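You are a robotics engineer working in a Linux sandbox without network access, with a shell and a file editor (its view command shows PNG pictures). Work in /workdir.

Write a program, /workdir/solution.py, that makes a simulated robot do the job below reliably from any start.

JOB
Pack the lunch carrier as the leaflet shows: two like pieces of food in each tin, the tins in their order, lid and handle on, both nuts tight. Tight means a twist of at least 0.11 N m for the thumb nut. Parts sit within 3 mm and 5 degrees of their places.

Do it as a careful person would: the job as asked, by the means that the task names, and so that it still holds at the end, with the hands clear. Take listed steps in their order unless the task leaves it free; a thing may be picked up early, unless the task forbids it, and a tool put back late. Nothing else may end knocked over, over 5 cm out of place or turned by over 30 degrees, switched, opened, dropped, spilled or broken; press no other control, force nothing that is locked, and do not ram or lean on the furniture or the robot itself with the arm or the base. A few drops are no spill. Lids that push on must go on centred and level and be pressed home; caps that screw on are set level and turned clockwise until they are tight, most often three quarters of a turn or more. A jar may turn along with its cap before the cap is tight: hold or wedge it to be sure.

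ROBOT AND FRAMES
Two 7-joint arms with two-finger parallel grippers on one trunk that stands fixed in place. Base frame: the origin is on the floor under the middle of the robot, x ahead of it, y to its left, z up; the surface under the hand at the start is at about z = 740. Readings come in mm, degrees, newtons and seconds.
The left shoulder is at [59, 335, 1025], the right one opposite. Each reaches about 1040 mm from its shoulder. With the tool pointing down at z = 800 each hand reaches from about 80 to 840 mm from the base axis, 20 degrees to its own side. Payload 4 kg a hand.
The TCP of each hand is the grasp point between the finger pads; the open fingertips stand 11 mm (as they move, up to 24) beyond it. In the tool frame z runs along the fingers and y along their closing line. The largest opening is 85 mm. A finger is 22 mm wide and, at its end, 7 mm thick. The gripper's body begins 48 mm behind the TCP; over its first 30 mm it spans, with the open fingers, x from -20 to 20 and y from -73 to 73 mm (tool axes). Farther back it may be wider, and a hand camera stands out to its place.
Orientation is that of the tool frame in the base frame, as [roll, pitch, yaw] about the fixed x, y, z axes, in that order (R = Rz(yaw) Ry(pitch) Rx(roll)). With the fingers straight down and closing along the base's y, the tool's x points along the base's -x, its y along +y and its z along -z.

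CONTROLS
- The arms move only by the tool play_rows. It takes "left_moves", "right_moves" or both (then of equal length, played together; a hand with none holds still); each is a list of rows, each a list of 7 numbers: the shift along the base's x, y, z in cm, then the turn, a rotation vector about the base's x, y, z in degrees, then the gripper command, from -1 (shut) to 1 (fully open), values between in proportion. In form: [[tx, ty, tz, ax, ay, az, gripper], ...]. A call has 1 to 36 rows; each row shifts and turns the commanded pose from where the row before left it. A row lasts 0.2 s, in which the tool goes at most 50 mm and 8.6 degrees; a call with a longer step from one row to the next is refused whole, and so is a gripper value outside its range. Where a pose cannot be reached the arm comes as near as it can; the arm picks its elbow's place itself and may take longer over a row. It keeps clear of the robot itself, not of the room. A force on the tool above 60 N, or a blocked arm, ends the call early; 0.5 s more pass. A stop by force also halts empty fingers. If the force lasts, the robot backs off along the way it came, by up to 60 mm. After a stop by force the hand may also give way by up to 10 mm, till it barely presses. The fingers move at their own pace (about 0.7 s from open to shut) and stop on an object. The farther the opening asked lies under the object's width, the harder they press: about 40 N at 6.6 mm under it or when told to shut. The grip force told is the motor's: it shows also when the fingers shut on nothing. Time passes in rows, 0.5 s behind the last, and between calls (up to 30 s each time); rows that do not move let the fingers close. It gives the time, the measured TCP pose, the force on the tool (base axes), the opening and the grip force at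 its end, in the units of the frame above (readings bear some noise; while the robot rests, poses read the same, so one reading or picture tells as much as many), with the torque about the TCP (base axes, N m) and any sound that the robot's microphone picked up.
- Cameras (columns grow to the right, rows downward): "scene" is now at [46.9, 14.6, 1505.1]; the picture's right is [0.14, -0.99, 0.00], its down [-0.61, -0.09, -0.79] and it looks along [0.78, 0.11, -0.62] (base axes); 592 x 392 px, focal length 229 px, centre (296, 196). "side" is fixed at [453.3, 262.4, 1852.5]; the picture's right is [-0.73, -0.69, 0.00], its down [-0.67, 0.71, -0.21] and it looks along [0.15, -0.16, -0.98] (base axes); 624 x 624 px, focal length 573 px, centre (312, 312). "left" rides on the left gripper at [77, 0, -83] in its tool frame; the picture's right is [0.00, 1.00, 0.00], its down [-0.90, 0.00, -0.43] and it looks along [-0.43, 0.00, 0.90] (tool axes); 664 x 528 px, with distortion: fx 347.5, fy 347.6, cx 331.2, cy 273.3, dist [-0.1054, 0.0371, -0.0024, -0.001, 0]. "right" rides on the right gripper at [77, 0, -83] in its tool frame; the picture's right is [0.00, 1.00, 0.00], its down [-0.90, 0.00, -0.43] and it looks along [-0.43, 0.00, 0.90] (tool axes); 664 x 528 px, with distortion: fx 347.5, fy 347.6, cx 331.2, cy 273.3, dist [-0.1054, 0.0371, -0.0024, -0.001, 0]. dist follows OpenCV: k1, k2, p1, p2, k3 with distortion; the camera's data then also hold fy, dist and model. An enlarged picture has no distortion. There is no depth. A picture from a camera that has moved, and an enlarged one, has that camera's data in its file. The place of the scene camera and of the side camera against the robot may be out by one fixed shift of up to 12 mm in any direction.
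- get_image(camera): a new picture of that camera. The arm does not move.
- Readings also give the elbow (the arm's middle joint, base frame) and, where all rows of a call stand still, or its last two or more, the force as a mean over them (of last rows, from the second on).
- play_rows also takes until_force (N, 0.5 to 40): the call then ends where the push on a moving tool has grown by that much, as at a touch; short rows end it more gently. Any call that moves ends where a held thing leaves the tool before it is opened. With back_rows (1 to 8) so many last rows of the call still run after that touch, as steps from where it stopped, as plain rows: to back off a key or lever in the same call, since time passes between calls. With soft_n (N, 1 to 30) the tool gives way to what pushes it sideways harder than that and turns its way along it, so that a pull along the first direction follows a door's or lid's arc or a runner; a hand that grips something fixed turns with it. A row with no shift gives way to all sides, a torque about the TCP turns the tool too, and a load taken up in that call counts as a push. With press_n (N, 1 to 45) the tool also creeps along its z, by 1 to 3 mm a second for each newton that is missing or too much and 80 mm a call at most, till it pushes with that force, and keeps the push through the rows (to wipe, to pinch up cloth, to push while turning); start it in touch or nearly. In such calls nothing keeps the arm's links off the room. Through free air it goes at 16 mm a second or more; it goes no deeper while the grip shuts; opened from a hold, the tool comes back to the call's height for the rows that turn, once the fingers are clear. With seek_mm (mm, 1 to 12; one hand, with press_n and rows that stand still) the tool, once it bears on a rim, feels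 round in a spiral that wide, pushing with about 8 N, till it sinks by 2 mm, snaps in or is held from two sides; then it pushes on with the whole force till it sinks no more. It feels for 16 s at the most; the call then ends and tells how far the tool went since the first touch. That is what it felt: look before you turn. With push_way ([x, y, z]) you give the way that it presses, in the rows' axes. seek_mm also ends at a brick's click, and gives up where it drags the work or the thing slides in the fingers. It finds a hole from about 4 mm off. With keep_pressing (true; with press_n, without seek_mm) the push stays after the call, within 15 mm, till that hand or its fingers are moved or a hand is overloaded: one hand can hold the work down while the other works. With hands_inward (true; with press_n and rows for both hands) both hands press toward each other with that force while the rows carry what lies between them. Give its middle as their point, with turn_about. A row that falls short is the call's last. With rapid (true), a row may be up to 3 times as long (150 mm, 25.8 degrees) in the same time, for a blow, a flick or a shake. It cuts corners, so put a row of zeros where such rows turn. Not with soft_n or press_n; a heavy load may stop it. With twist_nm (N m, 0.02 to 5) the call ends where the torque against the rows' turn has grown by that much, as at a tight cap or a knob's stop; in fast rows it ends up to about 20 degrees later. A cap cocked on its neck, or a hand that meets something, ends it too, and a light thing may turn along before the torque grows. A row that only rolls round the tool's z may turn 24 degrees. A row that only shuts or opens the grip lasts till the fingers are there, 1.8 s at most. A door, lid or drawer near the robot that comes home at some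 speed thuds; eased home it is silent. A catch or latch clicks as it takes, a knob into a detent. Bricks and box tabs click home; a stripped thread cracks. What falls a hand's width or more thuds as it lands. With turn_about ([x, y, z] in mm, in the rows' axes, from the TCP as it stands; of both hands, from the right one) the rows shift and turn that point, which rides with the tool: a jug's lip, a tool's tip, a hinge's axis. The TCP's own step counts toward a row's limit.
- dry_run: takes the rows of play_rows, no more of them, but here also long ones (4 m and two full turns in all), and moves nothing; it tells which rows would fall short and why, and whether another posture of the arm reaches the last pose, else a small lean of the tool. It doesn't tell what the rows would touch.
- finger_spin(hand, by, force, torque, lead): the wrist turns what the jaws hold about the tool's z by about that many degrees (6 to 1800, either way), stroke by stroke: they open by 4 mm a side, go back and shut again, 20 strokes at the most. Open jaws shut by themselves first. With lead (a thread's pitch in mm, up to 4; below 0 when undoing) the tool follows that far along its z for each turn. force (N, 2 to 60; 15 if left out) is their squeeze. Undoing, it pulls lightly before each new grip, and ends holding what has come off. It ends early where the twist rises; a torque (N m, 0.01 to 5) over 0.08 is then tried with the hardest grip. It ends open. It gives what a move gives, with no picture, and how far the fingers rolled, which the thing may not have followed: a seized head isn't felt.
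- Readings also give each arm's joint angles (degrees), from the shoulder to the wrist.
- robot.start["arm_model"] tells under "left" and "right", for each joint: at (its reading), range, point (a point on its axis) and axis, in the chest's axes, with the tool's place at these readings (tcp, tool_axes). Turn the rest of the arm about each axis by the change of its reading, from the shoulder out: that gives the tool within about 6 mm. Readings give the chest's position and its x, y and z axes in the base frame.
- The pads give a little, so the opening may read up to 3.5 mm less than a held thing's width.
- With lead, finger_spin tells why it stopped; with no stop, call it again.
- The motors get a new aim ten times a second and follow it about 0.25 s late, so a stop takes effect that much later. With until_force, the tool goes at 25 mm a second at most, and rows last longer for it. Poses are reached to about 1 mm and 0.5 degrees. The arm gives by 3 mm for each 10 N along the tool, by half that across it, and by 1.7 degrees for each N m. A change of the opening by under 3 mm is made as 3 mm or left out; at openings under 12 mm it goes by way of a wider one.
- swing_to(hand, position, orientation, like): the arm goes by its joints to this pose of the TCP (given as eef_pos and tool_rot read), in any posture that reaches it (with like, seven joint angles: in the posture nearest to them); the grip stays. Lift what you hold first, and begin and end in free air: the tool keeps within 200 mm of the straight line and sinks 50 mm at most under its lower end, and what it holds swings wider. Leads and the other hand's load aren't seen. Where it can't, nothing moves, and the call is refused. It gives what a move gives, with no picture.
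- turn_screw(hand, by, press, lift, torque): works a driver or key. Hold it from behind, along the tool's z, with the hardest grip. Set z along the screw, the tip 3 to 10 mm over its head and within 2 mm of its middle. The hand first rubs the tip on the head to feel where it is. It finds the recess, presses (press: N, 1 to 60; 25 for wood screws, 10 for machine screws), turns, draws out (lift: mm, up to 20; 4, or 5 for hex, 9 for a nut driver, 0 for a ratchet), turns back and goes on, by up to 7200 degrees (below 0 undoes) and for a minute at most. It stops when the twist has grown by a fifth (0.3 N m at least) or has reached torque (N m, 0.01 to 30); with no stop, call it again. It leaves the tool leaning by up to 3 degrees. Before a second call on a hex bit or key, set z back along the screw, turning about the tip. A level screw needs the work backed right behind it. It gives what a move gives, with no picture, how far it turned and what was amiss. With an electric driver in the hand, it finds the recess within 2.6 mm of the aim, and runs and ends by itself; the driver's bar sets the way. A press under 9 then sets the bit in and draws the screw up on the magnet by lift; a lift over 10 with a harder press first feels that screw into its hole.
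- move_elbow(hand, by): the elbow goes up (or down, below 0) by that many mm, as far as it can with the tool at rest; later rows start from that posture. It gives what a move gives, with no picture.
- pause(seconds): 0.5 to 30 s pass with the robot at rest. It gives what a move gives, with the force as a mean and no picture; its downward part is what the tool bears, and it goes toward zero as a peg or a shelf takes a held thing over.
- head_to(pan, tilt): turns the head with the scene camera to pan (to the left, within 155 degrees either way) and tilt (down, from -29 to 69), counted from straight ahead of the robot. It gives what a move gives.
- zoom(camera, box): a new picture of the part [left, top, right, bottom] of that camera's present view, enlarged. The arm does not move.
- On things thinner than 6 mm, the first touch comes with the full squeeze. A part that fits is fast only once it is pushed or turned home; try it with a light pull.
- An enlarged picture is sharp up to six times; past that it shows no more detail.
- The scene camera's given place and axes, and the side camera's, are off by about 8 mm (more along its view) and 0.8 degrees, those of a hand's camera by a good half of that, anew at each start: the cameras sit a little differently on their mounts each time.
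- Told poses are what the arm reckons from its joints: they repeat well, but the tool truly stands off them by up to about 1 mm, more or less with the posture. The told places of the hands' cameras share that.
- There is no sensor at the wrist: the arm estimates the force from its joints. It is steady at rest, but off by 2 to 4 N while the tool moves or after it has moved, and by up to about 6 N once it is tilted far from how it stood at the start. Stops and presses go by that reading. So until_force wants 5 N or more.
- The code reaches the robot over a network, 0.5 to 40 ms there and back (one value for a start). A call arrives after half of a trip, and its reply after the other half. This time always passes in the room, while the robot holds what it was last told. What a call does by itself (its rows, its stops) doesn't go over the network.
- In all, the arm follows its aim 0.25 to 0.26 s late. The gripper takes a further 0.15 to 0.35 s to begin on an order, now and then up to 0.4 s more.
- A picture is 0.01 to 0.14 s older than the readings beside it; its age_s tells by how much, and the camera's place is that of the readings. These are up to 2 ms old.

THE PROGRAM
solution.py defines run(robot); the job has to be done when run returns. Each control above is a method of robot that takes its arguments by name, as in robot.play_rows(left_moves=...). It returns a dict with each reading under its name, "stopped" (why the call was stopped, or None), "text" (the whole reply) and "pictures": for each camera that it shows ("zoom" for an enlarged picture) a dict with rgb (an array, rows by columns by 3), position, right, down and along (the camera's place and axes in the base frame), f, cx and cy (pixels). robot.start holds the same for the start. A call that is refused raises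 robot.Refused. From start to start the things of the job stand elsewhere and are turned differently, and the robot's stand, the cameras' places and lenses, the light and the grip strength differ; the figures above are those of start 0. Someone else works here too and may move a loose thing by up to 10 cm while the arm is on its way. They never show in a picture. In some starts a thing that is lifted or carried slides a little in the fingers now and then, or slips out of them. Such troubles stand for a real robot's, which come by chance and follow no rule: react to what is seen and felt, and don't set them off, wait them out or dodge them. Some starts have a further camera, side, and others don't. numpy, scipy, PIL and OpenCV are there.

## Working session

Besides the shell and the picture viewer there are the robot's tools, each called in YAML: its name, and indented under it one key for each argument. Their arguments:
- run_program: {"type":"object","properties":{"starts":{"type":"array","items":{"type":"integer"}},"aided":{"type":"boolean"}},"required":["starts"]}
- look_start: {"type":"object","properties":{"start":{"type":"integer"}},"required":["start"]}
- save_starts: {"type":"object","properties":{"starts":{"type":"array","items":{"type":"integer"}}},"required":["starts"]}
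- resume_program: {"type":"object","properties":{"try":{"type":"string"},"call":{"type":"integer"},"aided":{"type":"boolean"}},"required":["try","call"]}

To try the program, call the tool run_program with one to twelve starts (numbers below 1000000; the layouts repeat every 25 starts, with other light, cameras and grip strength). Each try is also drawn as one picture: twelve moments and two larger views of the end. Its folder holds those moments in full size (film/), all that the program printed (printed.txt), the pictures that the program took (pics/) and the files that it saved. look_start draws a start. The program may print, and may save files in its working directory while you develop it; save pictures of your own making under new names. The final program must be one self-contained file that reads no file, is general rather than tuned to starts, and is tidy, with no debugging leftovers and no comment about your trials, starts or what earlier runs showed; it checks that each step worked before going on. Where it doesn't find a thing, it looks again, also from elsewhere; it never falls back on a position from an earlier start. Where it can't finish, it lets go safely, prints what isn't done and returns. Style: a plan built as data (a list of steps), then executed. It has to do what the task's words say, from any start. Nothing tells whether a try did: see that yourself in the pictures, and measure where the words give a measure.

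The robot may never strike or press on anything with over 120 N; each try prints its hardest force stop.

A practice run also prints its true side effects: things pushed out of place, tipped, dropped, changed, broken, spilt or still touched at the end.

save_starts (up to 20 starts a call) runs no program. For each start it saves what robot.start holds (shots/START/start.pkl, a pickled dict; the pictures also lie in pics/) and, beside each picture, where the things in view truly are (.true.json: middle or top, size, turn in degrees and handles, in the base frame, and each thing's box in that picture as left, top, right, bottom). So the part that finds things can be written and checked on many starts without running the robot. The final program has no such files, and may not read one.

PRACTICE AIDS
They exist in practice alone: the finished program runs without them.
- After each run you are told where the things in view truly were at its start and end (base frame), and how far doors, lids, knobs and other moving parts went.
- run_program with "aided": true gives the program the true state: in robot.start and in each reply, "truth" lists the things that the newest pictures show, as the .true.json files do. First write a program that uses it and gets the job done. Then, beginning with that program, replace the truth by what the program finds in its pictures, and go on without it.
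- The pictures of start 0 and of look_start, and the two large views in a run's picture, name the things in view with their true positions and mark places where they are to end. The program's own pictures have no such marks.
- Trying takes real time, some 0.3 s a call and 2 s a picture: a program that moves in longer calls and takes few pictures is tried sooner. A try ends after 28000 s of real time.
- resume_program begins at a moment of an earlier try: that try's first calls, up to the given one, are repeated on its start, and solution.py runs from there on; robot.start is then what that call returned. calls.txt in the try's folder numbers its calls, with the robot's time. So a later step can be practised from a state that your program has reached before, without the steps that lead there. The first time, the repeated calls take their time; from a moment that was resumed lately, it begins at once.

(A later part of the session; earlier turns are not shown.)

run_program:
  starts: [1,2,4,5,6,7,8,9,10,11]
  aided: true

```text
start 1: the program ran to its end; ended at 659 s after 394 calls; force stops 0; side effects: none; picture: runs/023_start1/film.png
truly, at the start (base frame, mm): carrier frame middle [721.0, 180.0, 813.0], turned -61.0 degrees; green tin middle [574.0, 401.0, 760.0], turned -85.0 degrees; stuffed vine leaf middle [555.0, -178.0, 755.0], turned -12.0 degrees; stuffed vine leaf middle [629.0, -30.0, 755.0], turned 28.0 degrees; red tin middle [690.0, 658.0, 760.0], turned -162.0 degrees; kibbeh dome middle [560.0, -28.0, 757.0], turned -92.0 degrees; kibbeh dome middle [627.0, -105.0, 757.0], turned 68.0 degrees; yellow tin middle [747.0, 434.0, 760.0], turned -108.0 degrees; semolina biscuit middle [557.0, -103.0, 755.0], turned -52.0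 degrees; semolina biscuit middle [625.0, -180.0, 755.0], turned 108.0 degrees; carrier lid middle [849.0, -28.0, 754.0], turned -88.0 degrees; carrier handle middle [848.0, -189.0, 771.0], turned -164.0 degrees; thumb nut middle [576.0, 101.0, 748.0], turned -66.0 degrees; thumb nut middle [556.0, 171.0, 748.0], turned 121.0 degrees; blue platter middle [592.0, -104.0, 746.0], turned -92.0 degrees
truly, at the end (base frame, mm): carrier frame middle [610.0, 166.0, 813.0], turned -105.0 degrees; green tin middle [609.0, 165.0, 767.0], turned 75.0 degrees; stuffed vine leaf middle [637.0, 158.0, 762.0], turned 4.0 degrees; stuffed vine leaf middle [582.0, 173.0, 762.0], turned -16.0 degrees; red tin middle [611.0, 165.0, 807.0], turned 75.0 degrees; kibbeh dome middle [583.0, 173.0, 804.0], turned -62.0 degrees; kibbeh dome middle [638.0, 156.0, 804.0], turned 89.0 degrees; yellow tin middle [610.0, 165.0, 847.0], turned 75.0 degrees; semolina biscuit middle [557.0, -103.0, 755.0], turned -52.0 degrees; semolina biscuit middle [625.0, -180.0, 755.0], turned 108.0 degrees; carrier lid middle [849.0, -28.0, 754.0], turned -88.0 degrees; carrier handle middle [848.0, -189.0, 771.0], turned -164.0 degrees; thumb nut middle [595.0, 430.0, 748.0], turned -20.0 degrees; thumb nut middle [595.0, 340.0, 748.0], turned 137.0 degrees; blue platter middle [592.0, -104.0, 746.0], turned -92.0 degrees
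pack the vine leaf: the vine leaf does not stay in one place
pack the vine leaf: the vine leaf does not stay in one place
pack the biscuit: the biscuit does not stay in one place
pack the biscuit: the biscuit does not stay in one place
pack the biscuit: the biscuit does not stay in one place
pack the biscuit: the biscuit does not stay in one place
pack the biscuit: the biscuit does not stay in one place
Not done: pack the biscuit; pack the biscuit; pack the lid; pack the handle; pack the nut; run the first nut down; pack the nut; tighten the second nut; tighten the first nut; try the second nut again; take the hands away

start 2: the program ran to its end; ended at 1049 s after 734 calls; force stops 0; side effects: none; picture: runs/023_start2/film.png
truly, at the start (base frame, mm): carrier frame middle [661.0, 85.0, 813.0], turned -94.0 degrees; green tin middle [562.0, 278.0, 760.0], turned -92.0 degrees; stuffed vine leaf middle [509.0, -240.0, 755.0], turned -22.0 degrees; stuffed vine leaf middle [609.0, -108.0, 755.0], turned 18.0 degrees; red tin middle [741.0, 512.0, 760.0], turned -111.0 degrees; kibbeh dome middle [541.0, -94.0, 757.0], turned -102.0 degrees; kibbeh dome middle [593.0, -182.0, 757.0], turned 58.0 degrees; yellow tin middle [771.0, 290.0, 760.0], turned -110.0 degrees; semolina biscuit middle [525.0, -167.0, 755.0], turned -62.0 degrees; semolina biscuit middle [577.0, -255.0, 755.0], turned 98.0 degrees; carrier lid middle [760.0, -94.0, 754.0], turned -104.0 degrees; carrier handle middle [775.0, -271.0, 771.0], turned -10.0 degrees; thumb nut middle [553.0, 64.0, 748.0], turned -42.0 degrees; thumb nut middle [519.0, 126.0, 748.0], turned 8.0 degrees; blue platter middle [559.0, -174.0, 746.0], turned -102.0 degrees
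truly, at the end (base frame, mm): carrier frame middle [608.0, 93.0, 813.0], turned -113.0 degrees; green tin middle [607.0, 94.0, 767.0], turned -113.0 degrees; stuffed vine leaf middle [633.0, 81.0, 762.0], turned 3.0 degrees; stuffed vine leaf middle [581.0, 106.0, 762.0], turned -19.0 degrees; red tin middle [608.0, 93.0, 807.0], turned 67.0 degrees; kibbeh dome middle [584.0, 106.0, 804.0], turned -81.0 degrees; kibbeh dome middle [637.0, 82.0, 804.0], turned 86.0 degrees; yellow tin middle [609.0, 93.0, 847.0], turned 67.0 degrees; semolina biscuit middle [583.0, 105.0, 842.0], turned -41.0 degrees; semolina biscuit middle [636.0, 82.0, 842.0], turned 119.0 degrees; carrier lid middle [608.0, 93.0, 875.0], turned -81.0 degrees; carrier handle middle [609.0, 93.0, 902.0], turned 67.0 degrees; thumb nut middle [637.0, 162.0, 883.0], turned -1.0 degrees; thumb nut middle [579.0, 24.0, 883.0], turned 19.0 degrees; blue platter middle [559.0, -174.0, 746.0], turned -102.0 degrees
pack the kibbeh: the kibbeh does not sit right
The lunch carrier is packed.

start 4: the program ran to its end; ended at 754 s after 467 calls; force stops 0; side effects: none; picture: runs/023_start4/film.png
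truly, at the start (base frame, mm): carrier frame middle [697.0, 290.0, 813.0], turned 109.0 degrees; green tin middle [530.0, 391.0, 760.0], turned 92.0 degrees; stuffed vine leaf middle [510.0, -95.0, 755.0], turned -14.0 degrees; stuffed vine leaf middle [589.0, 50.0, 755.0], turned 26.0 degrees; red tin middle [639.0, 697.0, 760.0], turned -154.0 degrees; kibbeh dome middle [519.0, 55.0, 757.0], turned -94.0 degrees; kibbeh dome middle [584.0, -25.0, 757.0], turned 66.0 degrees; yellow tin middle [712.0, 499.0, 760.0], turned -174.0 degrees; semolina biscuit middle [514.0, -20.0, 755.0], turned -54.0 degrees; semolina biscuit middle [580.0, -99.0, 755.0], turned 106.0 degrees; carrier lid middle [786.0, 40.0, 754.0], turned -98.0 degrees; carrier handle middle [727.0, -173.0, 771.0], turned -135.0 degrees; thumb nut middle [557.0, 179.0, 748.0], turned -47.0 degrees; thumb nut middle [836.0, 186.0, 748.0], turned 142.0 degrees; blue platter middle [549.0, -22.0, 746.0], turned -94.0 degrees
truly, at the end (base frame, mm): carrier frame middle [574.0, 250.0, 813.0], turned 81.0 degrees; green tin middle [573.0, 249.0, 767.0], turned -99.0 degrees; stuffed vine leaf middle [601.0, 244.0, 762.0], turned 22.0 degrees; stuffed vine leaf middle [544.0, 253.0, 762.0], turned 37.0 degrees; red tin middle [574.0, 249.0, 807.0], turned 81.0 degrees; kibbeh dome middle [545.0, 253.0, 804.0], turned -57.0 degrees; kibbeh dome middle [603.0, 244.0, 804.0], turned 88.0 degrees; yellow tin middle [575.0, 249.0, 847.0], turned 81.0 degrees; semolina biscuit middle [545.0, 253.0, 842.0], turned -17.0 degrees; semolina biscuit middle [603.0, 244.0, 842.0], turned 68.0 degrees; carrier lid middle [575.0, 248.0, 875.0], turned -92.0 degrees; carrier handle middle [574.0, 250.0, 902.0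], turned -99.0 degrees; thumb nut middle [684.0, 143.0, 748.0], turned -37.0 degrees; thumb nut middle [836.0, 186.0, 748.0], turned 142.0 degrees
pack the vine leaf: the left arm stopped in row 4 (left hand): the held thing left the tool; the commanded pose is now the measured one
pack the vine leaf: the left arm stopped in row 3 (left hand): the held thing left the tool; the commanded pose is now the measured one
pack the handle: the handle is not in the hand
pack the handle: the handle is not to be seen
pack the handle: the handle is not to be seen
pack the handle: the handle is not to be seen
pack the handle: the handle is not to be seen
Not done: pack the handle; pack the nut; run the first nut down; pack the nut; tighten the second nut; tighten the first nut; try the second nut again; take the hands away

start 5: the program ran to its end; ended at 596 s after 375 calls; force stops 0; side effects: lc food2b broken; picture: runs/023_start5/film.png
truly, at the start (base frame, mm): carrier frame middle [734.0, 169.0, 813.0], turned -8.0 degrees; green tin middle [600.0, 350.0, 760.0], turned -87.0 degrees; stuffed vine leaf middle [569.0, -179.0, 755.0], turned -4.0 degrees; stuffed vine leaf middle [624.0, -23.0, 755.0], turned 36.0 degrees; red tin middle [694.0, 558.0, 760.0], turned 95.0 degrees; kibbeh dome middle [554.0, -30.0, 757.0], turned -84.0 degrees; kibbeh dome middle [632.0, -97.0, 757.0], turned 76.0 degrees; yellow tin middle [775.0, 353.0, 760.0], turned -80.0 degrees; semolina biscuit middle [562.0, -104.0, 755.0], turned -44.0 degrees; semolina biscuit middle [639.0, -172.0, 755.0], turned 116.0 degrees; carrier lid middle [783.0, -51.0, 754.0], turned 165.0 degrees; carrier handle middle [639.0, -301.0, 771.0], turned 9.0 degrees; thumb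 nut middle [577.0, 521.0, 748.0], turned -161.0 degrees; thumb nut middle [738.0, -161.0, 748.0], turned -42.0 degrees; blue platter middle [597.0, -101.0, 746.0], turned -84.0 degrees
truly, at the end (base frame, mm): carrier frame middle [597.0, 167.0, 813.0], turned 70.0 degrees; green tin middle [596.0, 167.0, 767.0], turned 70.0 degrees; stuffed vine leaf middle [570.0, 176.0, 762.0], turned 7.0 degrees; stuffed vine leaf middle [624.0, 157.0, 762.0], turned 46.0 degrees; red tin middle [597.0, 167.0, 807.0], turned 70.0 degrees; kibbeh dome middle [624.0, 157.0, 804.0], turned -73.0 degrees; kibbeh dome middle [570.0, 176.0, 804.0], turned 89.0 degrees; yellow tin middle [598.0, 167.0, 847.0], turned 70.0 degrees; semolina biscuit middle [626.0, 157.0, 842.0], turned -33.0 degrees; semolina biscuit middle [600.0, -5950.0, -59989.0], turned 116.0 degrees; carrier lid middle [783.0, -51.0, 754.0], turned 165.0 degrees; carrier handle middle [639.0, -301.0, 771.0], turned 9.0 degrees; thumb nut middle [577.0, 521.0, 748.0], turned -161.0 degrees; thumb nut middle [738.0, -161.0, 748.0], turned -42.0 degrees; blue platter middle [597.0, -101.0, 746.0], turned -84.0 degrees
pack the biscuit: the fingers did not close on the biscuit
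pack the biscuit: the biscuit is not to be seen
pack the biscuit: the biscuit is not to be seen
pack the biscuit: the biscuit is not to be seen
pack the biscuit: the biscuit is not to be seen
Not done: pack the biscuit; pack the lid; pack the handle; pack the nut; run the first nut down; pack the nut; tighten the second nut; tighten the first nut; try the second nut again; take the hands away

start 6: the program ran to its end; ended at 318 s after 184 calls; force stops 0; side effects: none; picture: runs/023_start6/film.png
truly, at the start (base frame, mm): carrier frame middle [717.0, 183.0, 813.0], turned 157.0 degrees; green tin middle [621.0, 417.0, 760.0], turned -77.0 degrees; stuffed vine leaf middle [575.0, -145.0, 755.0], turned -10.0 degrees; stuffed vine leaf middle [645.0, 5.0, 755.0], turned 30.0 degrees; red tin middle [686.0, 676.0, 760.0], turned -135.0 degrees; kibbeh dome middle [575.0, 5.0, 757.0], turned -90.0 degrees; kibbeh dome middle [645.0, -70.0, 757.0], turned 70.0 degrees; yellow tin middle [788.0, 417.0, 760.0], turned -83.0 degrees; semolina biscuit middle [575.0, -70.0, 755.0], turned -50.0 degrees; semolina biscuit middle [645.0, -145.0, 755.0], turned 110.0 degrees; carrier lid middle [816.0, -12.0, 754.0], turned -100.0 degrees; carrier handle middle [860.0, -161.0, 771.0], turned -144.0 degrees; thumb nut middle [536.0, 155.0, 748.0], turned -39.0 degrees; thumb nut middle [566.0, 99.0, 748.0], turned 45.0 degrees; blue platter middle [610.0, -70.0, 746.0], turned -90.0 degrees
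truly, at the end (base frame, mm): carrier frame middle [607.0, 188.0, 813.0], turned 80.0 degrees; green tin middle [606.0, 187.0, 767.0], turned -100.0 degrees; stuffed vine leaf middle [575.0, -145.0, 755.0], turned -10.0 degrees; stuffed vine leaf middle [577.0, 193.0, 762.0], turned -23.0 degrees; red tin middle [686.0, 676.0, 760.0], turned -135.0 degrees; kibbeh dome middle [575.0, 5.0, 757.0], turned -90.0 degrees; kibbeh dome middle [645.0, -70.0, 757.0], turned 70.0 degrees; yellow tin middle [788.0, 417.0, 760.0], turned -83.0 degrees; semolina biscuit middle [575.0, -70.0, 755.0], turned -50.0 degrees; semolina biscuit middle [645.0, -145.0, 755.0], turned 110.0 degrees; carrier lid middle [816.0, -12.0, 754.0], turned -100.0 degrees; carrier handle middle [860.0, -161.0, 771.0], turned -144.0 degrees; thumb nut middle [580.0, 355.0, 748.0], turned -24.0 degrees; thumb nut middle [685.0, 341.0, 748.0], turned 67.0 degrees; blue platter middle [610.0, -70.0, 746.0], turned -90.0 degrees
pack the vine leaf: the fingers did not close on the vine leaf
pack the vine leaf: the vine leaf does not sit right
pack the vine leaf: the vine leaf does not stay in one place
pack the vine leaf: the vine leaf does not sit right
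pack the vine leaf: the vine leaf does not stay in one place
Not done: pack the vine leaf; pack the vine leaf; pack the red tin; pack the kibbeh; pack the kibbeh; pack the yellow tin; pack the biscuit; pack the biscuit; pack the lid; pack the handle; pack the nut; run the first nut down; pack the nut; tighten the second nut; tighten the first nut; try the second nut again; take the hands away

start 7: the program ran to its end; ended at 473 s after 287 calls; force stops 0; side effects: none; picture: runs/023_start7/film.png
truly, at the start (base frame, mm): carrier frame middle [626.0, 124.0, 813.0], turned -178.0 degrees; green tin middle [559.0, 377.0, 760.0], turned 2.0 degrees; stuffed vine leaf middle [502.0, -238.0, 755.0], turned -16.0 degrees; stuffed vine leaf middle [588.0, -96.0, 755.0], turned 24.0 degrees; red tin middle [750.0, 505.0, 760.0], turned -89.0 degrees; kibbeh dome middle [518.0, -88.0, 757.0], turned -96.0 degrees; kibbeh dome middle [580.0, -171.0, 757.0], turned 64.0 degrees; yellow tin middle [735.0, 294.0, 760.0], turned -94.0 degrees; semolina biscuit middle [510.0, -163.0, 755.0], turned -56.0 degrees; semolina biscuit middle [571.0, -245.0, 755.0], turned 104.0 degrees; carrier lid middle [726.0, -34.0, 754.0], turned -171.0 degrees; carrier handle middle [780.0, -308.0, 771.0], turned 50.0 degrees; thumb nut middle [494.0, 49.0, 748.0], turned -84.0 degrees; thumb nut middle [797.0, 135.0, 748.0], turned 59.0 degrees; blue platter middle [545.0, -167.0, 746.0], turned -96.0 degrees
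truly, at the end (base frame, mm): carrier frame middle [605.0, 104.0, 813.0], turned -114.0 degrees; green tin middle [605.0, 103.0, 767.0], turned 67.0 degrees; stuffed vine leaf middle [631.0, 92.0, 762.0], turned 6.0 degrees; stuffed vine leaf middle [580.0, 115.0, 762.0], turned -31.0 degrees; red tin middle [606.0, 103.0, 807.0], turned -114.0 degrees; kibbeh dome middle [579.0, 115.0, 804.0], turned -70.0 degrees; kibbeh dome middle [632.0, 92.0, 804.0], turned 84.0 degrees; yellow tin middle [605.0, 103.0, 847.0], turned -113.0 degrees; semolina biscuit middle [510.0, -163.0, 755.0], turned -56.0 degrees; semolina biscuit middle [571.0, -245.0, 755.0], turned 104.0 degrees; carrier lid middle [726.0, -34.0, 754.0], turned -171.0 degrees; carrier handle middle [780.0, -308.0, 771.0], turned 50.0 degrees; thumb nut middle [494.0, 49.0, 748.0], turned -84.0 degrees; thumb nut middle [797.0, 135.0, 748.0], turned 59.0 degrees; blue platter middle [545.0, -167.0, 746.0], turned -96.0 degrees
pack the biscuit: the biscuit does not stay in one place
pack the biscuit: the biscuit does not stay in one place
pack the biscuit: the biscuit does not stay in one place
pack the biscuit: the biscuit does not stay in one place
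pack the biscuit: the biscuit does not stay in one place
Not done: pack the biscuit; pack the biscuit; pack the lid; pack the handle; pack the nut; run the first nut down; pack the nut; tighten the second nut; tighten the first nut; try the second nut again; take the hands away

start 8: the program ran to its end; ended at 492 s after 303 calls; force stops 0; side effects: none; picture: runs/023_start8/film.png
truly, at the start (base frame, mm): carrier frame middle [672.0, 164.0, 813.0], turned -89.0 degrees; green tin middle [530.0, 364.0, 760.0], turned -95.0 degrees; stuffed vine leaf middle [533.0, -149.0, 755.0], turned -10.0 degrees; stuffed vine leaf middle [603.0, 1.0, 755.0], turned 30.0 degrees; red tin middle [618.0, 594.0, 760.0], turned -130.0 degrees; kibbeh dome middle [533.0, 1.0, 757.0], turned -90.0 degrees; kibbeh dome middle [603.0, -74.0, 757.0], turned 70.0 degrees; yellow tin middle [730.0, 371.0, 760.0], turned -95.0 degrees; semolina biscuit middle [533.0, -74.0, 755.0], turned -50.0 degrees; semolina biscuit middle [603.0, -149.0, 755.0], turned 110.0 degrees; carrier lid middle [760.0, -42.0, 754.0], turned -81.0 degrees; carrier handle middle [646.0, -315.0, 771.0], turned -22.0 degrees; thumb nut middle [550.0, 203.0, 748.0], turned 38.0 degrees; thumb nut middle [784.0, 157.0, 748.0], turned 97.0 degrees; blue platter middle [568.0, -74.0, 746.0], turned -90.0 degrees
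truly, at the end (base frame, mm): carrier frame middle [586.0, 187.0, 813.0], turned -102.0 degrees; green tin middle [585.0, 187.0, 767.0], turned 78.0 degrees; stuffed vine leaf middle [614.0, 181.0, 762.0], turned 22.0 degrees; stuffed vine leaf middle [557.0, 193.0, 762.0], turned 49.0 degrees; red tin middle [586.0, 186.0, 807.0], turned 77.0 degrees; kibbeh dome middle [557.0, 193.0, 804.0], turned -57.0 degrees; kibbeh dome middle [614.0, 180.0, 804.0], turned 86.0 degrees; yellow tin middle [587.0, 186.0, 847.0], turned 78.0 degrees; semolina biscuit middle [533.0, -74.0, 755.0], turned -50.0 degrees; semolina biscuit middle [603.0, -149.0, 755.0], turned 110.0 degrees; carrier lid middle [760.0, -42.0, 754.0], turned -81.0 degrees; carrier handle middle [646.0, -315.0, 771.0], turned -22.0 degrees; thumb nut middle [550.0, 355.0, 748.0], turned 53.0 degrees; thumb nut middle [784.0, 157.0, 748.0], turned 97.0 degrees; blue platter middle [568.0, -74.0, 746.0], turned -90.0 degrees
pack the biscuit: the biscuit does not stay in one place
pack the biscuit: the biscuit does not stay in one place
pack the biscuit: the biscuit does not stay in one place
pack the biscuit: the biscuit does not stay in one place
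pack the biscuit: the biscuit does not stay in one place
Not done: pack the biscuit; pack the biscuit; pack the lid; pack the handle; pack the nut; run the first nut down; pack the nut; tighten the second nut; tighten the first nut; try the second nut again; take the hands away

start 9: the program ran to its end; ended at 1062 s after 762 calls; force stops 0; side effects: none; picture: runs/023_start9/film.png
truly, at the start (base frame, mm): carrier frame middle [683.0, 192.0, 813.0], turned -87.0 degrees; green tin middle [504.0, 419.0, 760.0], turned 89.0 degrees; stuffed vine leaf middle [519.0, -152.0, 755.0], turned -6.0 degrees; stuffed vine leaf middle [578.0, 3.0, 755.0], turned 34.0 degrees; red tin middle [688.0, 624.0, 760.0], turned 128.0 degrees; kibbeh dome middle [508.0, -2.0, 757.0], turned -86.0 degrees; kibbeh dome middle [583.0, -72.0, 757.0], turned 74.0 degrees; yellow tin middle [693.0, 411.0, 760.0], turned -89.0 degrees; semolina biscuit middle [513.0, -77.0, 755.0], turned -46.0 degrees; semolina biscuit middle [588.0, -147.0, 755.0], turned 114.0 degrees; carrier lid middle [773.0, -6.0, 754.0], turned -41.0 degrees; carrier handle middle [813.0, -185.0, 771.0], turned -167.0 degrees; thumb nut middle [821.0, 240.0, 748.0], turned -16.0 degrees; thumb nut middle [521.0, 197.0, 748.0], turned -43.0 degrees; blue platter middle [548.0, -75.0, 746.0], turned -86.0 degrees
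truly, at the end (base frame, mm): carrier frame middle [572.0, 188.0, 813.0], turned -105.0 degrees; green tin middle [571.0, 188.0, 767.0], turned -105.0 degrees; stuffed vine leaf middle [599.0, 180.0, 762.0], turned 115.0 degrees; stuffed vine leaf middle [543.0, 195.0, 762.0], turned 49.0 degrees; red tin middle [573.0, 187.0, 807.0], turned 75.0 degrees; kibbeh dome middle [549.0, 195.0, 804.0], turned -72.0 degrees; kibbeh dome middle [605.0, 181.0, 804.0], turned 88.0 degrees; yellow tin middle [573.0, 187.0, 847.0], turned 75.0 degrees; semolina biscuit middle [547.0, 196.0, 842.0], turned -31.0 degrees; semolina biscuit middle [602.0, 180.0, 842.0], turned 129.0 degrees; carrier lid middle [573.0, 186.0, 875.0], turned -26.0 degrees; carrier handle middle [573.0, 188.0, 902.0], turned -105.0 degrees; thumb nut middle [553.0, 116.0, 883.0], turned -46.0 degrees; thumb nut middle [592.0, 261.0, 883.0], turned -112.0 degrees; blue platter middle [548.0, -75.0, 746.0], turned -86.0 degrees
The lunch carrier is packed.

start 10: the program ran to its end; ended at 573 s after 358 calls; force stops 0; side effects: lc food2a broken; picture: runs/023_start10/film.png
truly, at the start (base frame, mm): carrier frame middle [752.0, 165.0, 813.0], turned -3.0 degrees; green tin middle [547.0, 361.0, 760.0], turned -84.0 degrees; stuffed vine leaf middle [506.0, -146.0, 755.0], turned -21.0 degrees; stuffed vine leaf middle [604.0, -12.0, 755.0], turned 19.0 degrees; red tin middle [753.0, 555.0, 760.0], turned 98.0 degrees; kibbeh dome middle [535.0, 1.0, 757.0], turned -101.0 degrees; kibbeh dome middle [589.0, -86.0, 757.0], turned 59.0 degrees; yellow tin middle [797.0, 347.0, 760.0], turned -87.0 degrees; semolina biscuit middle [521.0, -72.0, 755.0], turned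 -61.0 degrees; semolina biscuit middle [575.0, -159.0, 755.0], turned 99.0 degrees; carrier lid middle [749.0, -66.0, 754.0], turned -95.0 degrees; carrier handle middle [750.0, -301.0, 771.0], turned 79.0 degrees; thumb nut middle [467.0, 149.0, 748.0], turned 64.0 degrees; thumb nut middle [698.0, 300.0, 748.0], turned 3.0 degrees; blue platter middle [555.0, -79.0, 746.0], turned -101.0 degrees
truly, at the end (base frame, mm): carrier frame middle [583.0, 188.0, 813.0], turned 74.0 degrees; green tin middle [582.0, 189.0, 767.0], turned 74.0 degrees; stuffed vine leaf middle [555.0, 197.0, 762.0], turned -66.0 degrees; stuffed vine leaf middle [612.0, 180.0, 762.0], turned 48.0 degrees; red tin middle [585.0, 188.0, 807.0], turned 74.0 degrees; kibbeh dome middle [613.0, 180.0, 804.0], turned -72.0 degrees; kibbeh dome middle [557.0, 197.0, 804.0], turned 87.0 degrees; yellow tin middle [583.0, 188.0, 847.0], turned 74.0 degrees; semolina biscuit middle [550.0, -4950.0, -59989.0], turned -61.0 degrees; semolina biscuit middle [575.0, -159.0, 755.0], turned 99.0 degrees; carrier lid middle [749.0, -66.0, 754.0], turned -95.0 degrees; carrier handle middle [750.0, -301.0, 771.0], turned 79.0 degrees; thumb nut middle [467.0, 149.0, 748.0], turned 64.0 degrees; thumb nut middle [698.0, 300.0, 748.0], turned 3.0 degrees; blue platter middle [555.0, -79.0, 746.0], turned -101.0 degrees
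pack the biscuit: the fingers did not close on the biscuit
pack the biscuit: the biscuit is not to be seen
pack the biscuit: the biscuit is not to be seen
pack the biscuit: the biscuit is not to be seen
pack the biscuit: the biscuit is not to be seen
Not done: pack the biscuit; pack the biscuit; pack the lid; pack the handle; pack the nut; run the first nut down; pack the nut; tighten the second nut; tighten the first nut; try the second nut again; take the hands away

start 11: the program ran to its end; ended at 309 s after 204 calls; force stops 0; side effects: none; picture: runs/023_start11/film.png
truly, at the start (base frame, mm): carrier frame middle [712.0, 98.0, 813.0], turned 79.0 degrees; green tin middle [566.0, 296.0, 760.0], turned -87.0 degrees; stuffed vine leaf middle [517.0, -271.0, 755.0], turned -8.0 degrees; stuffed vine leaf middle [582.0, -119.0, 755.0], turned 32.0 degrees; red tin middle [716.0, 503.0, 760.0], turned 71.0 degrees; kibbeh dome middle [512.0, -121.0, 757.0], turned -88.0 degrees; kibbeh dome middle [584.0, -194.0, 757.0], turned 72.0 degrees; yellow tin middle [779.0, 299.0, 760.0], turned -90.0 degrees; semolina biscuit middle [515.0, -196.0, 755.0], turned -48.0 degrees; semolina biscuit middle [587.0, -269.0, 755.0], turned 112.0 degrees; carrier lid middle [728.0, -139.0, 754.0], turned -91.0 degrees; carrier handle middle [745.0, -286.0, 771.0], turned -28.0 degrees; thumb nut middle [602.0, 142.0, 748.0], turned -153.0 degrees; thumb nut middle [468.0, 157.0, 748.0], turned -78.0 degrees; blue platter middle [549.0, -195.0, 746.0], turned -88.0 degrees
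truly, at the end (base frame, mm): carrier frame middle [712.0, 98.0, 813.0], turned 79.0 degrees; green tin middle [713.0, 98.0, 767.0], turned -101.0 degrees; stuffed vine leaf middle [517.0, -271.0, 755.0], turned -8.0 degrees; stuffed vine leaf middle [582.0, -119.0, 755.0], turned 32.0 degrees; red tin middle [716.0, 503.0, 760.0], turned 71.0 degrees; kibbeh dome middle [512.0, -121.0, 757.0], turned -88.0 degrees; kibbeh dome middle [584.0, -194.0, 757.0], turned 72.0 degrees; yellow tin middle [779.0, 299.0, 760.0], turned -90.0 degrees; semolina biscuit middle [515.0, -196.0, 755.0], turned -48.0 degrees; semolina biscuit middle [587.0, -269.0, 755.0], turned 112.0 degrees; carrier lid middle [728.0, -139.0, 754.0], turned -91.0 degrees; carrier handle middle [745.0, -286.0, 771.0], turned -28.0 degrees; thumb nut middle [621.0, 149.0, 752.0], turned 108.0 degrees; thumb nut middle [468.0, 157.0, 748.0], turned -78.0 degrees; blue platter middle [549.0, -195.0, 746.0], turned -88.0 degrees
draw the carrier near: the left arm stopped in row 5 (left hand): the held thing left the tool; the commanded pose is now the measured one
draw the carrier near: the nut is not to be seen
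draw the carrier near: the nut is not to be seen
draw the carrier near: the nut is not to be seen
draw the carrier near: the nut is not to be seen
Not done: draw the carrier near; pack the vine leaf; pack the vine leaf; pack the red tin; pack the kibbeh; pack the kibbeh; pack the yellow tin; pack the biscuit; pack the biscuit; pack the lid; pack the handle; pack the nut; run the first nut down; pack the nut; tighten the second nut; tighten the first nut; try the second nut again; take the hands away
```

```bash
cd /workdir; cat dev/lg.sh; for s in 1 7; do echo ---- $s; grep -n -m1 -B22 'does not stay' runs/023_start$s/log.txt | cut -c1-210; done
```

```text
#!/bin/bash
# lg.sh run from-pattern [lines]
sed -n "/$2/,\$p" /workdir/runs/$1/log.txt | grep -v '^     follow.*| err \[ *-\?[0-2]\.[0-9]* *-\?[0-2]\.[0-9]* *-\?[0-3]\.' | sed -E 's/\["?.?stopped in row ([0-9]+) \([a-z]+ hand\): (the force on the tool changed|the held thing left)[^]]*\]/STOP\1 \2/; s/\{.until_force.: ([0-9]+)\}/uf\1/; s/ Tz [-0-9.]+//; s/ j7 [-0-9.]+//; s/ +/ /g; s/-0\.([] ])/0\1/g; s/ 0\. / 0 /g' | cut -c1-170 | head -${3:-40}
---- 1
117-     follow shape v1 q0.80 [609.5 164.8 740. ] y75.4 t0.0 d[ 0.1 -0.1  0.1][0.  0.  0.7] | err [-0.5 -1.2 -0. ] yaw 0.4 ttilt 0
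118-== pack the vine leaf #93 t178.2 cpu19
119-  #94 l 184.4 n24 [ 630.8   -5.6 1000.5] [-179.8   -0.1   29.6] [-0.3  0.5  0.6] Tz -0.03 g 55.9 0.1 j7 -63.7  
120-     follow <lambd v1 q0.93 [629.3 -30.9 744. ] y0.0 t0.0 d[-0.4 -0.4 -0. ][ 0. -0.  0.] | err [ 0.3 -0.9 -0.5] yaw -28.0 ttilt 0
121-  #96 l 187.9 n13 [ 592.3   58.1 1019.6] [179.9 -14.9 -26.7] [ 1.5 -0.2 -0.6] Tz -0.18 g 55.9 0.0 j7 -15.8  
122-  #98 l 190.1 n8 [ 596.5  -74.9 1019.2] [-179.9  -15.2  -37.2] [-0.9 -0.3 -0.8] Tz -0.1 g 55.9 0.1 j7 -12.9  
123-     follow <lambd v2 q0.95 [629.8 -30.3 744. ] y0.0 t0.0 d[0.1 0.2 0. ][-0.  0.  0.] | err [ 0.8 -0.3 -0.5] yaw -28.0 ttilt 0
124-  #100 l 193.8 n15 [ 628.9   -6.2 1000.5] [180.    0.2  29.8] [-1.6 -1.6  0.7] Tz -0.15 g 55.9 0.1 j7 -64.6  
125-     follow <lambd v1 q0.93 [629.4 -30.8 744. ] y0.0 t0.0 d[-0.4 -0.5 -0. ][ 0. -0.  0.] | err [ 0.4 -0.8 -0.5] yaw -28.0 ttilt 0
126-  #102 l 197.3 n13 [ 592.1   59.2 1020.2] [179.6 -14.9 -26.6] [-0.9 -0.8 -0.4] Tz -0.25 g 55.9 0.2 j7 -16.5  
127-  #104 l 199.5 n8 [ 596.5  -75.1 1020.1] [-179.8  -15.2  -37.3] [ 0.1 -1.6  0.3] Tz 0.0 g 55.9 0.0 j7 -13.4  
128-     follow <lambd v2 q0.95 [629.5 -30.4 744. ] y0.0 t0.0 d[-0.2 -0.1 -0. ][-0.  0.  0.] | err [ 0.5 -0.4 -0.5] yaw -28.0 ttilt 0
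129-  #106 l 203.3 n15 [629.5  -6.6 999.9] [-180.    0.   30.] [-0.8 -0.8 -0.7] Tz -0.02 g 55.9 0.1 j7 -65.0  
130-     follow <lambd v1 q0.93 [629.3 -30.8 744. ] y0.0 t0.0 d[-0.2 -0.5 -0. ][ 0. -0.  0.] | err [ 0.3 -0.8 -0.5] yaw -28.0 ttilt 0
131-  #108 l 206.7 n13 [ 591.7   59.2 1020.2] [179.9 -14.8 -26.8] [-0.8 -1.   0.4] Tz -0.07 g 55.9 0.2 j7 -17.3  
132-  #110 l 208.9 n8 [ 596.   -74.6 1019.3] [-179.9  -15.1  -37. ] [-1.4  0.  -1. ] Tz 0.01 g 55.9 0.2 j7 -14.3  
133-     follow <lambd v2 q0.95 [629.7 -30.3 744. ] y0.0 t0.0 d[0.2 0.  0. ][-0.  0.  0.] | err [ 0.7 -0.3 -0.5] yaw -28.0 ttilt 0
134-  #112 l 212.7 n15 [ 629.8   -5.7 1000.2] [-179.8   -0.2   29.8] [ 0.5 -1.  -0.2] Tz -0.21 g 55.9 0.1 j7 -65.2  
135-     follow <lambd v1 q0.93 [629.5 -30.7 744. ] y0.0 t0.0 d[-0.2 -0.4 -0. ][ 0. -0.  0.] | err [ 0.5 -0.7 -0.5] yaw -28.0 ttilt 0
136-  #114 l 216.1 n13 [ 592.8   58.9 1020.8] [179.7 -14.9 -26.8] [ 1.  -2.3 -0.3] Tz -0.16 g 55.9 0.0 j7 -17.6  
137-  #116 l 218.3 n8 [ 596.   -75.5 1019.2] [180.  -14.8 -37. ] [ 0.4 -0.3  0. ] Tz -0.07 g 55.9 0.1 j7 -15.2  
138-     follow <lambd v2 q0.95 [629.7 -30.4 744. ] y0.0 t0.0 d[ 0. -0. -0.][0. 0. 0.] | err [ 0.7 -0.4 -0.5] yaw -28.0 ttilt 0
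139:!! pack the vine leaf: the vine leaf does not stay in one place
---- 7
272-     follow <lambd v1 q0.91 [ 509.9 -163.4  744. ] y0.0 t0.0 d[-0.3  0.2 -0. ][-0.  0.  0.] | err [-0.1 -0.4 -0. ] yaw 56.0 ttilt 0
273-     follow <lambd v1 q0.89 [ 571.7 -245.8  744. ] y0.0 t0.0 d[-0.1  0.2 -0. ][-0. -0.  0.] | err [ 0.7 -0.8 -0. ] yaw 76.0 ttilt 0
274-  #185 l 306.2 n11 [ 510.6 -163.   812.7] [-180.     0.   -45.1] [0.2 0.5 2. ] Tz -0.05 g 55.9 0.0 j7 -13.1  
275-     approach <lambd v1 q0.81 [ 510.4 -163.1  744. ] y135.0 t0.0 d[-0.2 -0.6  0. ][ 0. -0. -0.] | err [ 0.4 -0.1 -0. ] yaw 11.0 ttilt 0
276-  #187 l 309.0 n7 [ 506.1 -159.2  999.9] [-180.     0.   -45.1] [ 0.7 -0.1  2.2] Tz -0.04 g 55.9 0.1 j7 -7.5  
277-  #188 l 310.8 n6 [ 506.7 -158.1 1000.2] [-180.     0.   -45.1] [ 0.8 -0.2  2.6] Tz -0.04 g 55.9 0.1 j7 -7.4  
278-     follow <lambd v1 q0.90 [ 509.9 -163.8  744. ] y135.0 t0.0 d[-0.3  0.2 -0. ][ 0. -0.  0.] | err [-0.1 -0.8 -0. ] yaw 11.0 ttilt 0
279-     follow <lambd v1 q0.89 [ 571.7 -246.2  744. ] y0.0 t0.0 d[-0.  -0.4 -0. ][-0. -0.  0.] | err [ 0.7 -1.2 -0. ] yaw 76.0 ttilt 0
280-  #190 l 314.3 n11 [ 509.8 -163.6  814.9] [-180.     0.   -44.6] [0.6 0.4 1.2] Tz -0.08 g 55.9 0.0 j7 -13.3  
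281-     approach <lambd v1 q0.82 [ 510.3 -163.1  744. ] y135.0 t0.0 d[ 0.2 -0.8  0. ][ 0. -0. -0.] | err [ 0.3 -0.1 -0. ] yaw 11.0 ttilt 0
282-  #192 l 316.5 n7 [ 505.  -158.2 1000.3] [-180.    -0.1  -44.6] [-0.2  0.7  1.9] Tz -0.05 g 55.9 0.1 j7 -8.0  
283-  #193 l 318.2 n6 [ 506.2 -158.5  999.9] [-180.     0.   -45.1] [0.4 0.4 1.9] Tz -0.06 g 55.9 0.2 j7 -7.4  
284-     follow <lambd v1 q0.90 [ 510.2 -163.7  744. ] y135.0 t0.0 d[-0.1 -0.2 -0. ][ 0. -0. -0.] | err [ 0.2 -0.7 -0. ] yaw 11.0 ttilt 0
285-     follow <lambd v1 q0.89 [ 572.  -246.1  744. ] y0.0 t0.0 d[ 0.3  0.1 -0. ][-0. -0.  0.] | err [ 1.  -1.1 -0. ] yaw 76.0 ttilt 0
286-  #195 l 321.0 n11 [ 510.5 -163.8  813.7] [-180.     0.   -45.1] [-0.2  0.2  1.4] Tz 0.09 g 55.9 0.1 j7 -12.7  
287-     approach <lambd v1 q0.80 [ 510.1 -163.2  744. ] y135.0 t0.0 d[ 0.4 -0.3  0. ][ 0. -0. -0.] | err [ 0.1 -0.2 -0. ] yaw 11.0 ttilt 0
288-  #197 l 323.9 n7 [ 505.7 -159.   998.9] [-180.     0.   -45.1] [ 0.5 -0.4  2.7] Tz -0.1 g 55.9 0.2 j7 -7.4  
289-  #198 l 325.6 n6 [ 506.9 -157.9 1000.3] [-180.     0.   -45.1] [ 0.8 -0.2  1.3] Tz -0.17 g 55.9 0.0 j7 -7.3  
290-     follow <lambd v1 q0.91 [ 510.1 -163.7  744. ] y135.0 t0.0 d[ 0.   0.1 -0. ][ 0. -0.  0.] | err [ 0.1 -0.7 -0. ] yaw 11.0 ttilt 0
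291-     follow <lambd v1 q0.89 [ 571.9 -246.1  744. ] y0.0 t0.0 d[-0.2  0.  -0. ][-0. -0.  0.] | err [ 0.9 -1.1 -0. ] yaw 76.0 ttilt 0
292-  #200 l 329.1 n11 [ 509.9 -163.5  815.1] [-180.     0.   -45.1] [1.1 0.5 1.5] Tz -0.04 g 55.9 0.1 j7 -12.8  
293-     approach <lambd v1 q0.82 [ 510.3 -163.1  744. ] y135.0 t0.0 d[ 0.3 -0.7  0. ][ 0. -0. -0.] | err [ 0.3 -0.1 -0. ] yaw 11.0 ttilt 0
294:!! pack the biscuit: the biscuit does not stay in one place
```

```bash
cd /workdir && for s in 5 10 6; do echo ---- $s; grep -n -m1 -B16 'did not close' runs/023_start$s/log.txt | cut -c1-250; done
```

```text
---- 5
302-== pack the biscuit #208 t346.2 cpu24
303-  #209 l 349.8 n14 [ 429.8  480.2 1019.5] [179.9  -0.1  -0.2] [-0.3  0.3  0.2] Tz 0.05 g 49.6 0.2 j7 19.9  
304-  #210 r 353.3 n12 [ 656.1 -154.3  999.9] [179.8  -0.2  45. ] [-1.2  1.3  0.1] Tz 0.1 g 56.4 0.0 j7 22.6  
305-     follow <lambd v1 q0.93 [ 638.9 -171.6  744. ] y0.0 t0.0 d[-0.5 -0.4 -0. ][-0.  0.  0.] | err [-0.1  0.4 -0. ] yaw 64.0 ttilt 0
306-     follow nut_sh v1 q0.97 [ 737.1 -160.4  740. ] y-0.0 t0.0 d[-0.7 -0.5  0. ][-0. -0. -0.] | err [-0.9  0.6 -0. ] yaw 42.0 ttilt 0
307-  #212 r 356.1 n11 [ 639.3 -171.3  814.5] [-179.9    0.2   45. ] [-0.6  1.3  0.8] Tz 0.19 g 56.4 0.1 j7 20.4  
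308-     approach <lambd v1 q0.85 [ 639.2 -171.4  744. ] y-135.0 t0.0 d[-0.3  0.1  0. ][-0. -0.  0.] | err [ 0.2  0.6 -0. ] yaw -71.0 ttilt 0
309-     approach <lambd v2 q0.89 [ 639.1 -171.6  744. ] y-135.0 t0.0 d[ 0.2 -0.   0. ][-0. -0.  0.] | err [ 0.1  0.4 -0. ] yaw -71.0 ttilt 0
310-  #214 r 361.6 n25 [ 639.3 -171.6  763.2] [-179.9    0.2   45. ] [-1.6  0.2  1.3] Tz 0.13 g 56.4 0.1 j7 19.7 {'until_force': 5} ["stopped in row 24 (right hand): the force on the tool changed by as much as was asked; the commanded pose now lies o
311-  #215 r 362.5 n2 [ 639.2 -171.7  765.6] [179.8  -0.2  45. ] [-1.1  0.6 -0.6] Tz 0.18 g 56.4 0.2 j7 19.6  
312-  #216 r 364.6 n2 [ 639.4 -171.4  766.1] [-180.    -0.2   45.1] [-1.   1.2  0.9] Tz 0.23 g 40.5 1.8 j7 19.8  ['heard: crash', 'stopped in row 2 (right hand): the held thing left the tool; the commanded pose is now the measured one']
313-  #217 r 365.7 n2 [ 639.5 -170.9  766. ] [-180.    -0.2   45.1] [0.  0.6 0. ] Tz 0.18 g 55.9 0.1 j7 19.8  
314-  #218 r 367.1 n2 [ 639.5 -170.9  766.1] [-180.    -0.2   45.1] [0.2 0.4 0.3] Tz 0.19 g 40.0 0.0 j7 19.8  
315-  #219 r 368.4 n2 [ 639.5 -170.9  766.1] [-180.    -0.2   45.1] [-0.1  0.7  0.3] Tz 0.19 g 55.9 0.0 j7 19.8  
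316-  #220 r 369.7 n2 [ 639.5 -170.9  766.1] [-180.    -0.2   45.1] [-0.1  0.8  0.2] Tz 0.19 g 40.0 0.1 j7 19.8  
317-  #221 r 371.1 n2 [ 639.5 -170.9  766.1] [-180.    -0.2   45.1] [0.  0.6 0.2] Tz 0.19 g 55.9 0.0 j7 19.8  
318:!! pack the biscuit: the fingers did not close on the biscuit
---- 10
289-== pack the biscuit #191 t321.0 cpu25
290-  #192 l 322.3 n2 [580.8 176.2 999.9] [-179.9    0.2   74. ] [-1.  -0.7 -2. ] Tz 0.01 g 20.1 0.1 j7 -92.7  
291-  #193 l 327.6 n21 [ 537.   -89.6 1000.4] [-179.9    0.   -44.9] [-0.2 -1.  -1.9] Tz -0.09 g 56.1 0.0 j7 -5.4  
292-     follow <lambd v1 q0.93 [520.4 -72.2 744. ] y0.0 t0.0 d[-0.  -0.1  0. ][ 0.  0. -0.] | err [-0.6 -0.2  0. ] yaw 61.0 ttilt 0
293-     follow <lambd v1 q0.90 [ 574.9 -159.3  744. ] y0.0 t0.0 d[ 0.1 -0.1 -0. ][ 0. -0.  0.] | err [-0.1 -0.3  0. ] yaw 81.0 ttilt 0
294-  #195 l 330.3 n11 [520.6 -71.9 813. ] [179.8   0.1 -44.9] [ 0.  -1.  -1.2] Tz -0.01 g 56.1 0.0 j7 -11.8  
295-     approach <lambd v1 q0.83 [520.5 -72.4 744. ] y135.0 t0.0 d[-0.2  0.1  0. ][ 0. -0. -0.] | err [-0.5 -0.4  0. ] yaw 16.0 ttilt 0
296-     approach <lambd v2 q0.87 [520.4 -72.3 744. ] y135.0 t0.0 d[ 0.2 -0.   0. ][ 0. -0.  0.] | err [-0.6 -0.3  0. ] yaw 16.0 ttilt 0
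297-  #197 l 335.6 n25 [520.6 -72.6 764. ] [-180.     0.   -45.2] [-1.3 -1.   0.7] Tz -0.1 g 56.1 0.1 j7 -12.7 {'until_force': 5} ["stopped in row 24 (left hand): the force on the tool changed by as much as was asked; the commanded pose now lies on t
298-  #198 l 336.5 n2 [520.4 -72.7 766.2] [-180.    -0.1  -45.1] [ 1.2 -0.2 -1. ] Tz -0.05 g 56.1 0.0 j7 -12.7  
299-  #199 l 338.1 n2 [519.6 -72.  766.7] [-180.    -0.1  -45.1] [-0.2  0.4 -0.8] Tz 0.1 g 40.5 0.1 j7 -12.7  ['heard: crash', 'stopped in row 2 (left hand): the held thing left the tool; the commanded pose is now the measured one']
300-  #200 l 339.2 n2 [519.5 -72.  766.5] [-180.    -0.1  -45.1] [-0.3  0.4 -1. ] Tz 0.11 g 56.4 0.1 j7 -12.7  
301-  #201 l 340.5 n2 [519.6 -72.  766.6] [-180.    -0.1  -45.1] [ 0.1  0.7 -0.7] Tz 0.09 g 40.5 0.1 j7 -12.7  
302-  #202 l 341.8 n2 [519.5 -72.  766.6] [-180.    -0.1  -45.1] [-0.1  0.7 -1. ] Tz 0.09 g 56.4 0.1 j7 -12.7  
303-  #203 l 343.3 n2 [519.5 -72.  766.6] [-180.    -0.1  -45.1] [ 0.1  0.5 -1.1] Tz 0.11 g 40.5 0.0 j7 -12.7  
304-  #204 l 344.6 n2 [519.5 -72.  766.6] [-180.    -0.1  -45.1] [ 0.   0.6 -0.9] Tz 0.12 g 56.4 0.0 j7 -12.7  
305:!! pack the biscuit: the fingers did not close on the biscuit
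---- 6
115-     follow <lambd v1 q0.99 [645.8 -70.3 744. ] y-0.0 t0.0 d[-0.1  0.2 -0. ][-0.  0.  0.] | err [ 0.8 -0.3  0.5] yaw -70.0 ttilt 0
116-     follow <lambd v1 q0.93 [575.9 -70.3 744. ] y-0.0 t0.0 d[-0.1  0.3  0. ][-0.  0. -0.] | err [ 0.9 -0.3 -0. ] yaw 50.0 ttilt 0
117-     follow <lambd v1 q0.95 [ 575.7 -145.6  744. ] y-0.0 t0.0 d[-0.2  0.3  0. ][-0.  0. -0.] | err [ 0.7 -0.6 -0.5] yaw 10.0 ttilt 0
118-     follow <lambd v1 q0.98 [576.    4.6 744. ] y0.0 t0.0 d[-0.4 -0.4 -0. ][-0. -0.  0.] | err [ 1.  -0.4  0.5] yaw -90.0 ttilt 0
119-     follow <lambd v1 q0.91 [ 645.8 -145.4  744. ] y-0.0 t0.0 d[-0.6  0.7  0. ][-0.  0. -0.] | err [ 0.8 -0.4 -0. ] yaw 70.0 ttilt 0
120-  #87 l 168.2 n11 [645.8   4.6 814.2] [-180.     0.2  -30.3] [ 0.2 -3.2 -0.6] Tz 0.0 g 55.9 0.1 j7 -13.3  
121-     approach <lambd v1 q0.87 [644.9   4.9 744. ] y150.0 t0.0 d[-1.   0.1 -0. ][-0.  0.  0.] | err [-0.1 -0.1 -0.5] yaw -60.0 ttilt 0
122-     approach <lambd v2 q0.91 [645.1   4.8 744. ] y150.0 t0.0 d[-0.2  0.   0. ][-0. -0.  0.] | err [ 0.1 -0.2 -0.5] yaw -60.0 ttilt 0
123-  #89 l 173.6 n25 [646.4   4.7 763.6] [179.9   0.1 -29.9] [-0.2 -2.5  0.1] Tz 0.1 g 55.9 0.3 j7 -14.8 {'until_force': 5} ["stopped in row 25 (left hand): the force on the tool changed by as much as was asked; the commanded pose now lies on the ro
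124-  #90 l 174.5 n2 [644.6   5.1 765.8] [179.8   0.1 -30. ] [ 1.4 -3.1 -1.1] Tz -0.03 g 55.9 0.0 j7 -14.9  
125-  #91 l 176.0 n2 [644.6   4.4 767. ] [179.9   0.  -29.9] [ 2.7 -2.7  0.7] Tz -0.1 g 37.6 2.5 j7 -15.1  
126-  #92 l 177.3 n2 [644.6   4.2 766.3] [179.9   0.  -29.9] [ 2.1 -2.1  0.3] Tz -0.09 g 55.9 0.1 j7 -15.1  
127-  #93 l 179.2 n2 [645.2   4.5 766.8] [179.9   0.  -29.9] [ 1.5 -2.5  1.2] Tz 0.03 g 38.9 0.7 j7 -15.1  ['stopped in row 2 (left hand): the held thing left the tool; the commanded pose is now the measured one']
128-  #94 l 180.7 n2 [645.1   4.4 766.7] [179.9   0.  -29.9] [ 1.2 -2.3  0.5] Tz 0.02 g 56.4 0.1 j7 -15.1  
129-  #95 l 182.2 n2 [645.2   4.4 767.1] [179.9   0.  -29.9] [ 1.1 -2.4  0.9] Tz 0.02 g 37.9 1.5 j7 -15.0  
130-  #96 l 183.5 n2 [645.2   4.4 767.1] [179.9   0.  -29.9] [ 1.2 -2.3  0.2] Tz 0.02 g 55.9 0.1 j7 -15.0  
131:!! pack the vine leaf: the fingers did not close on the vine leaf
```

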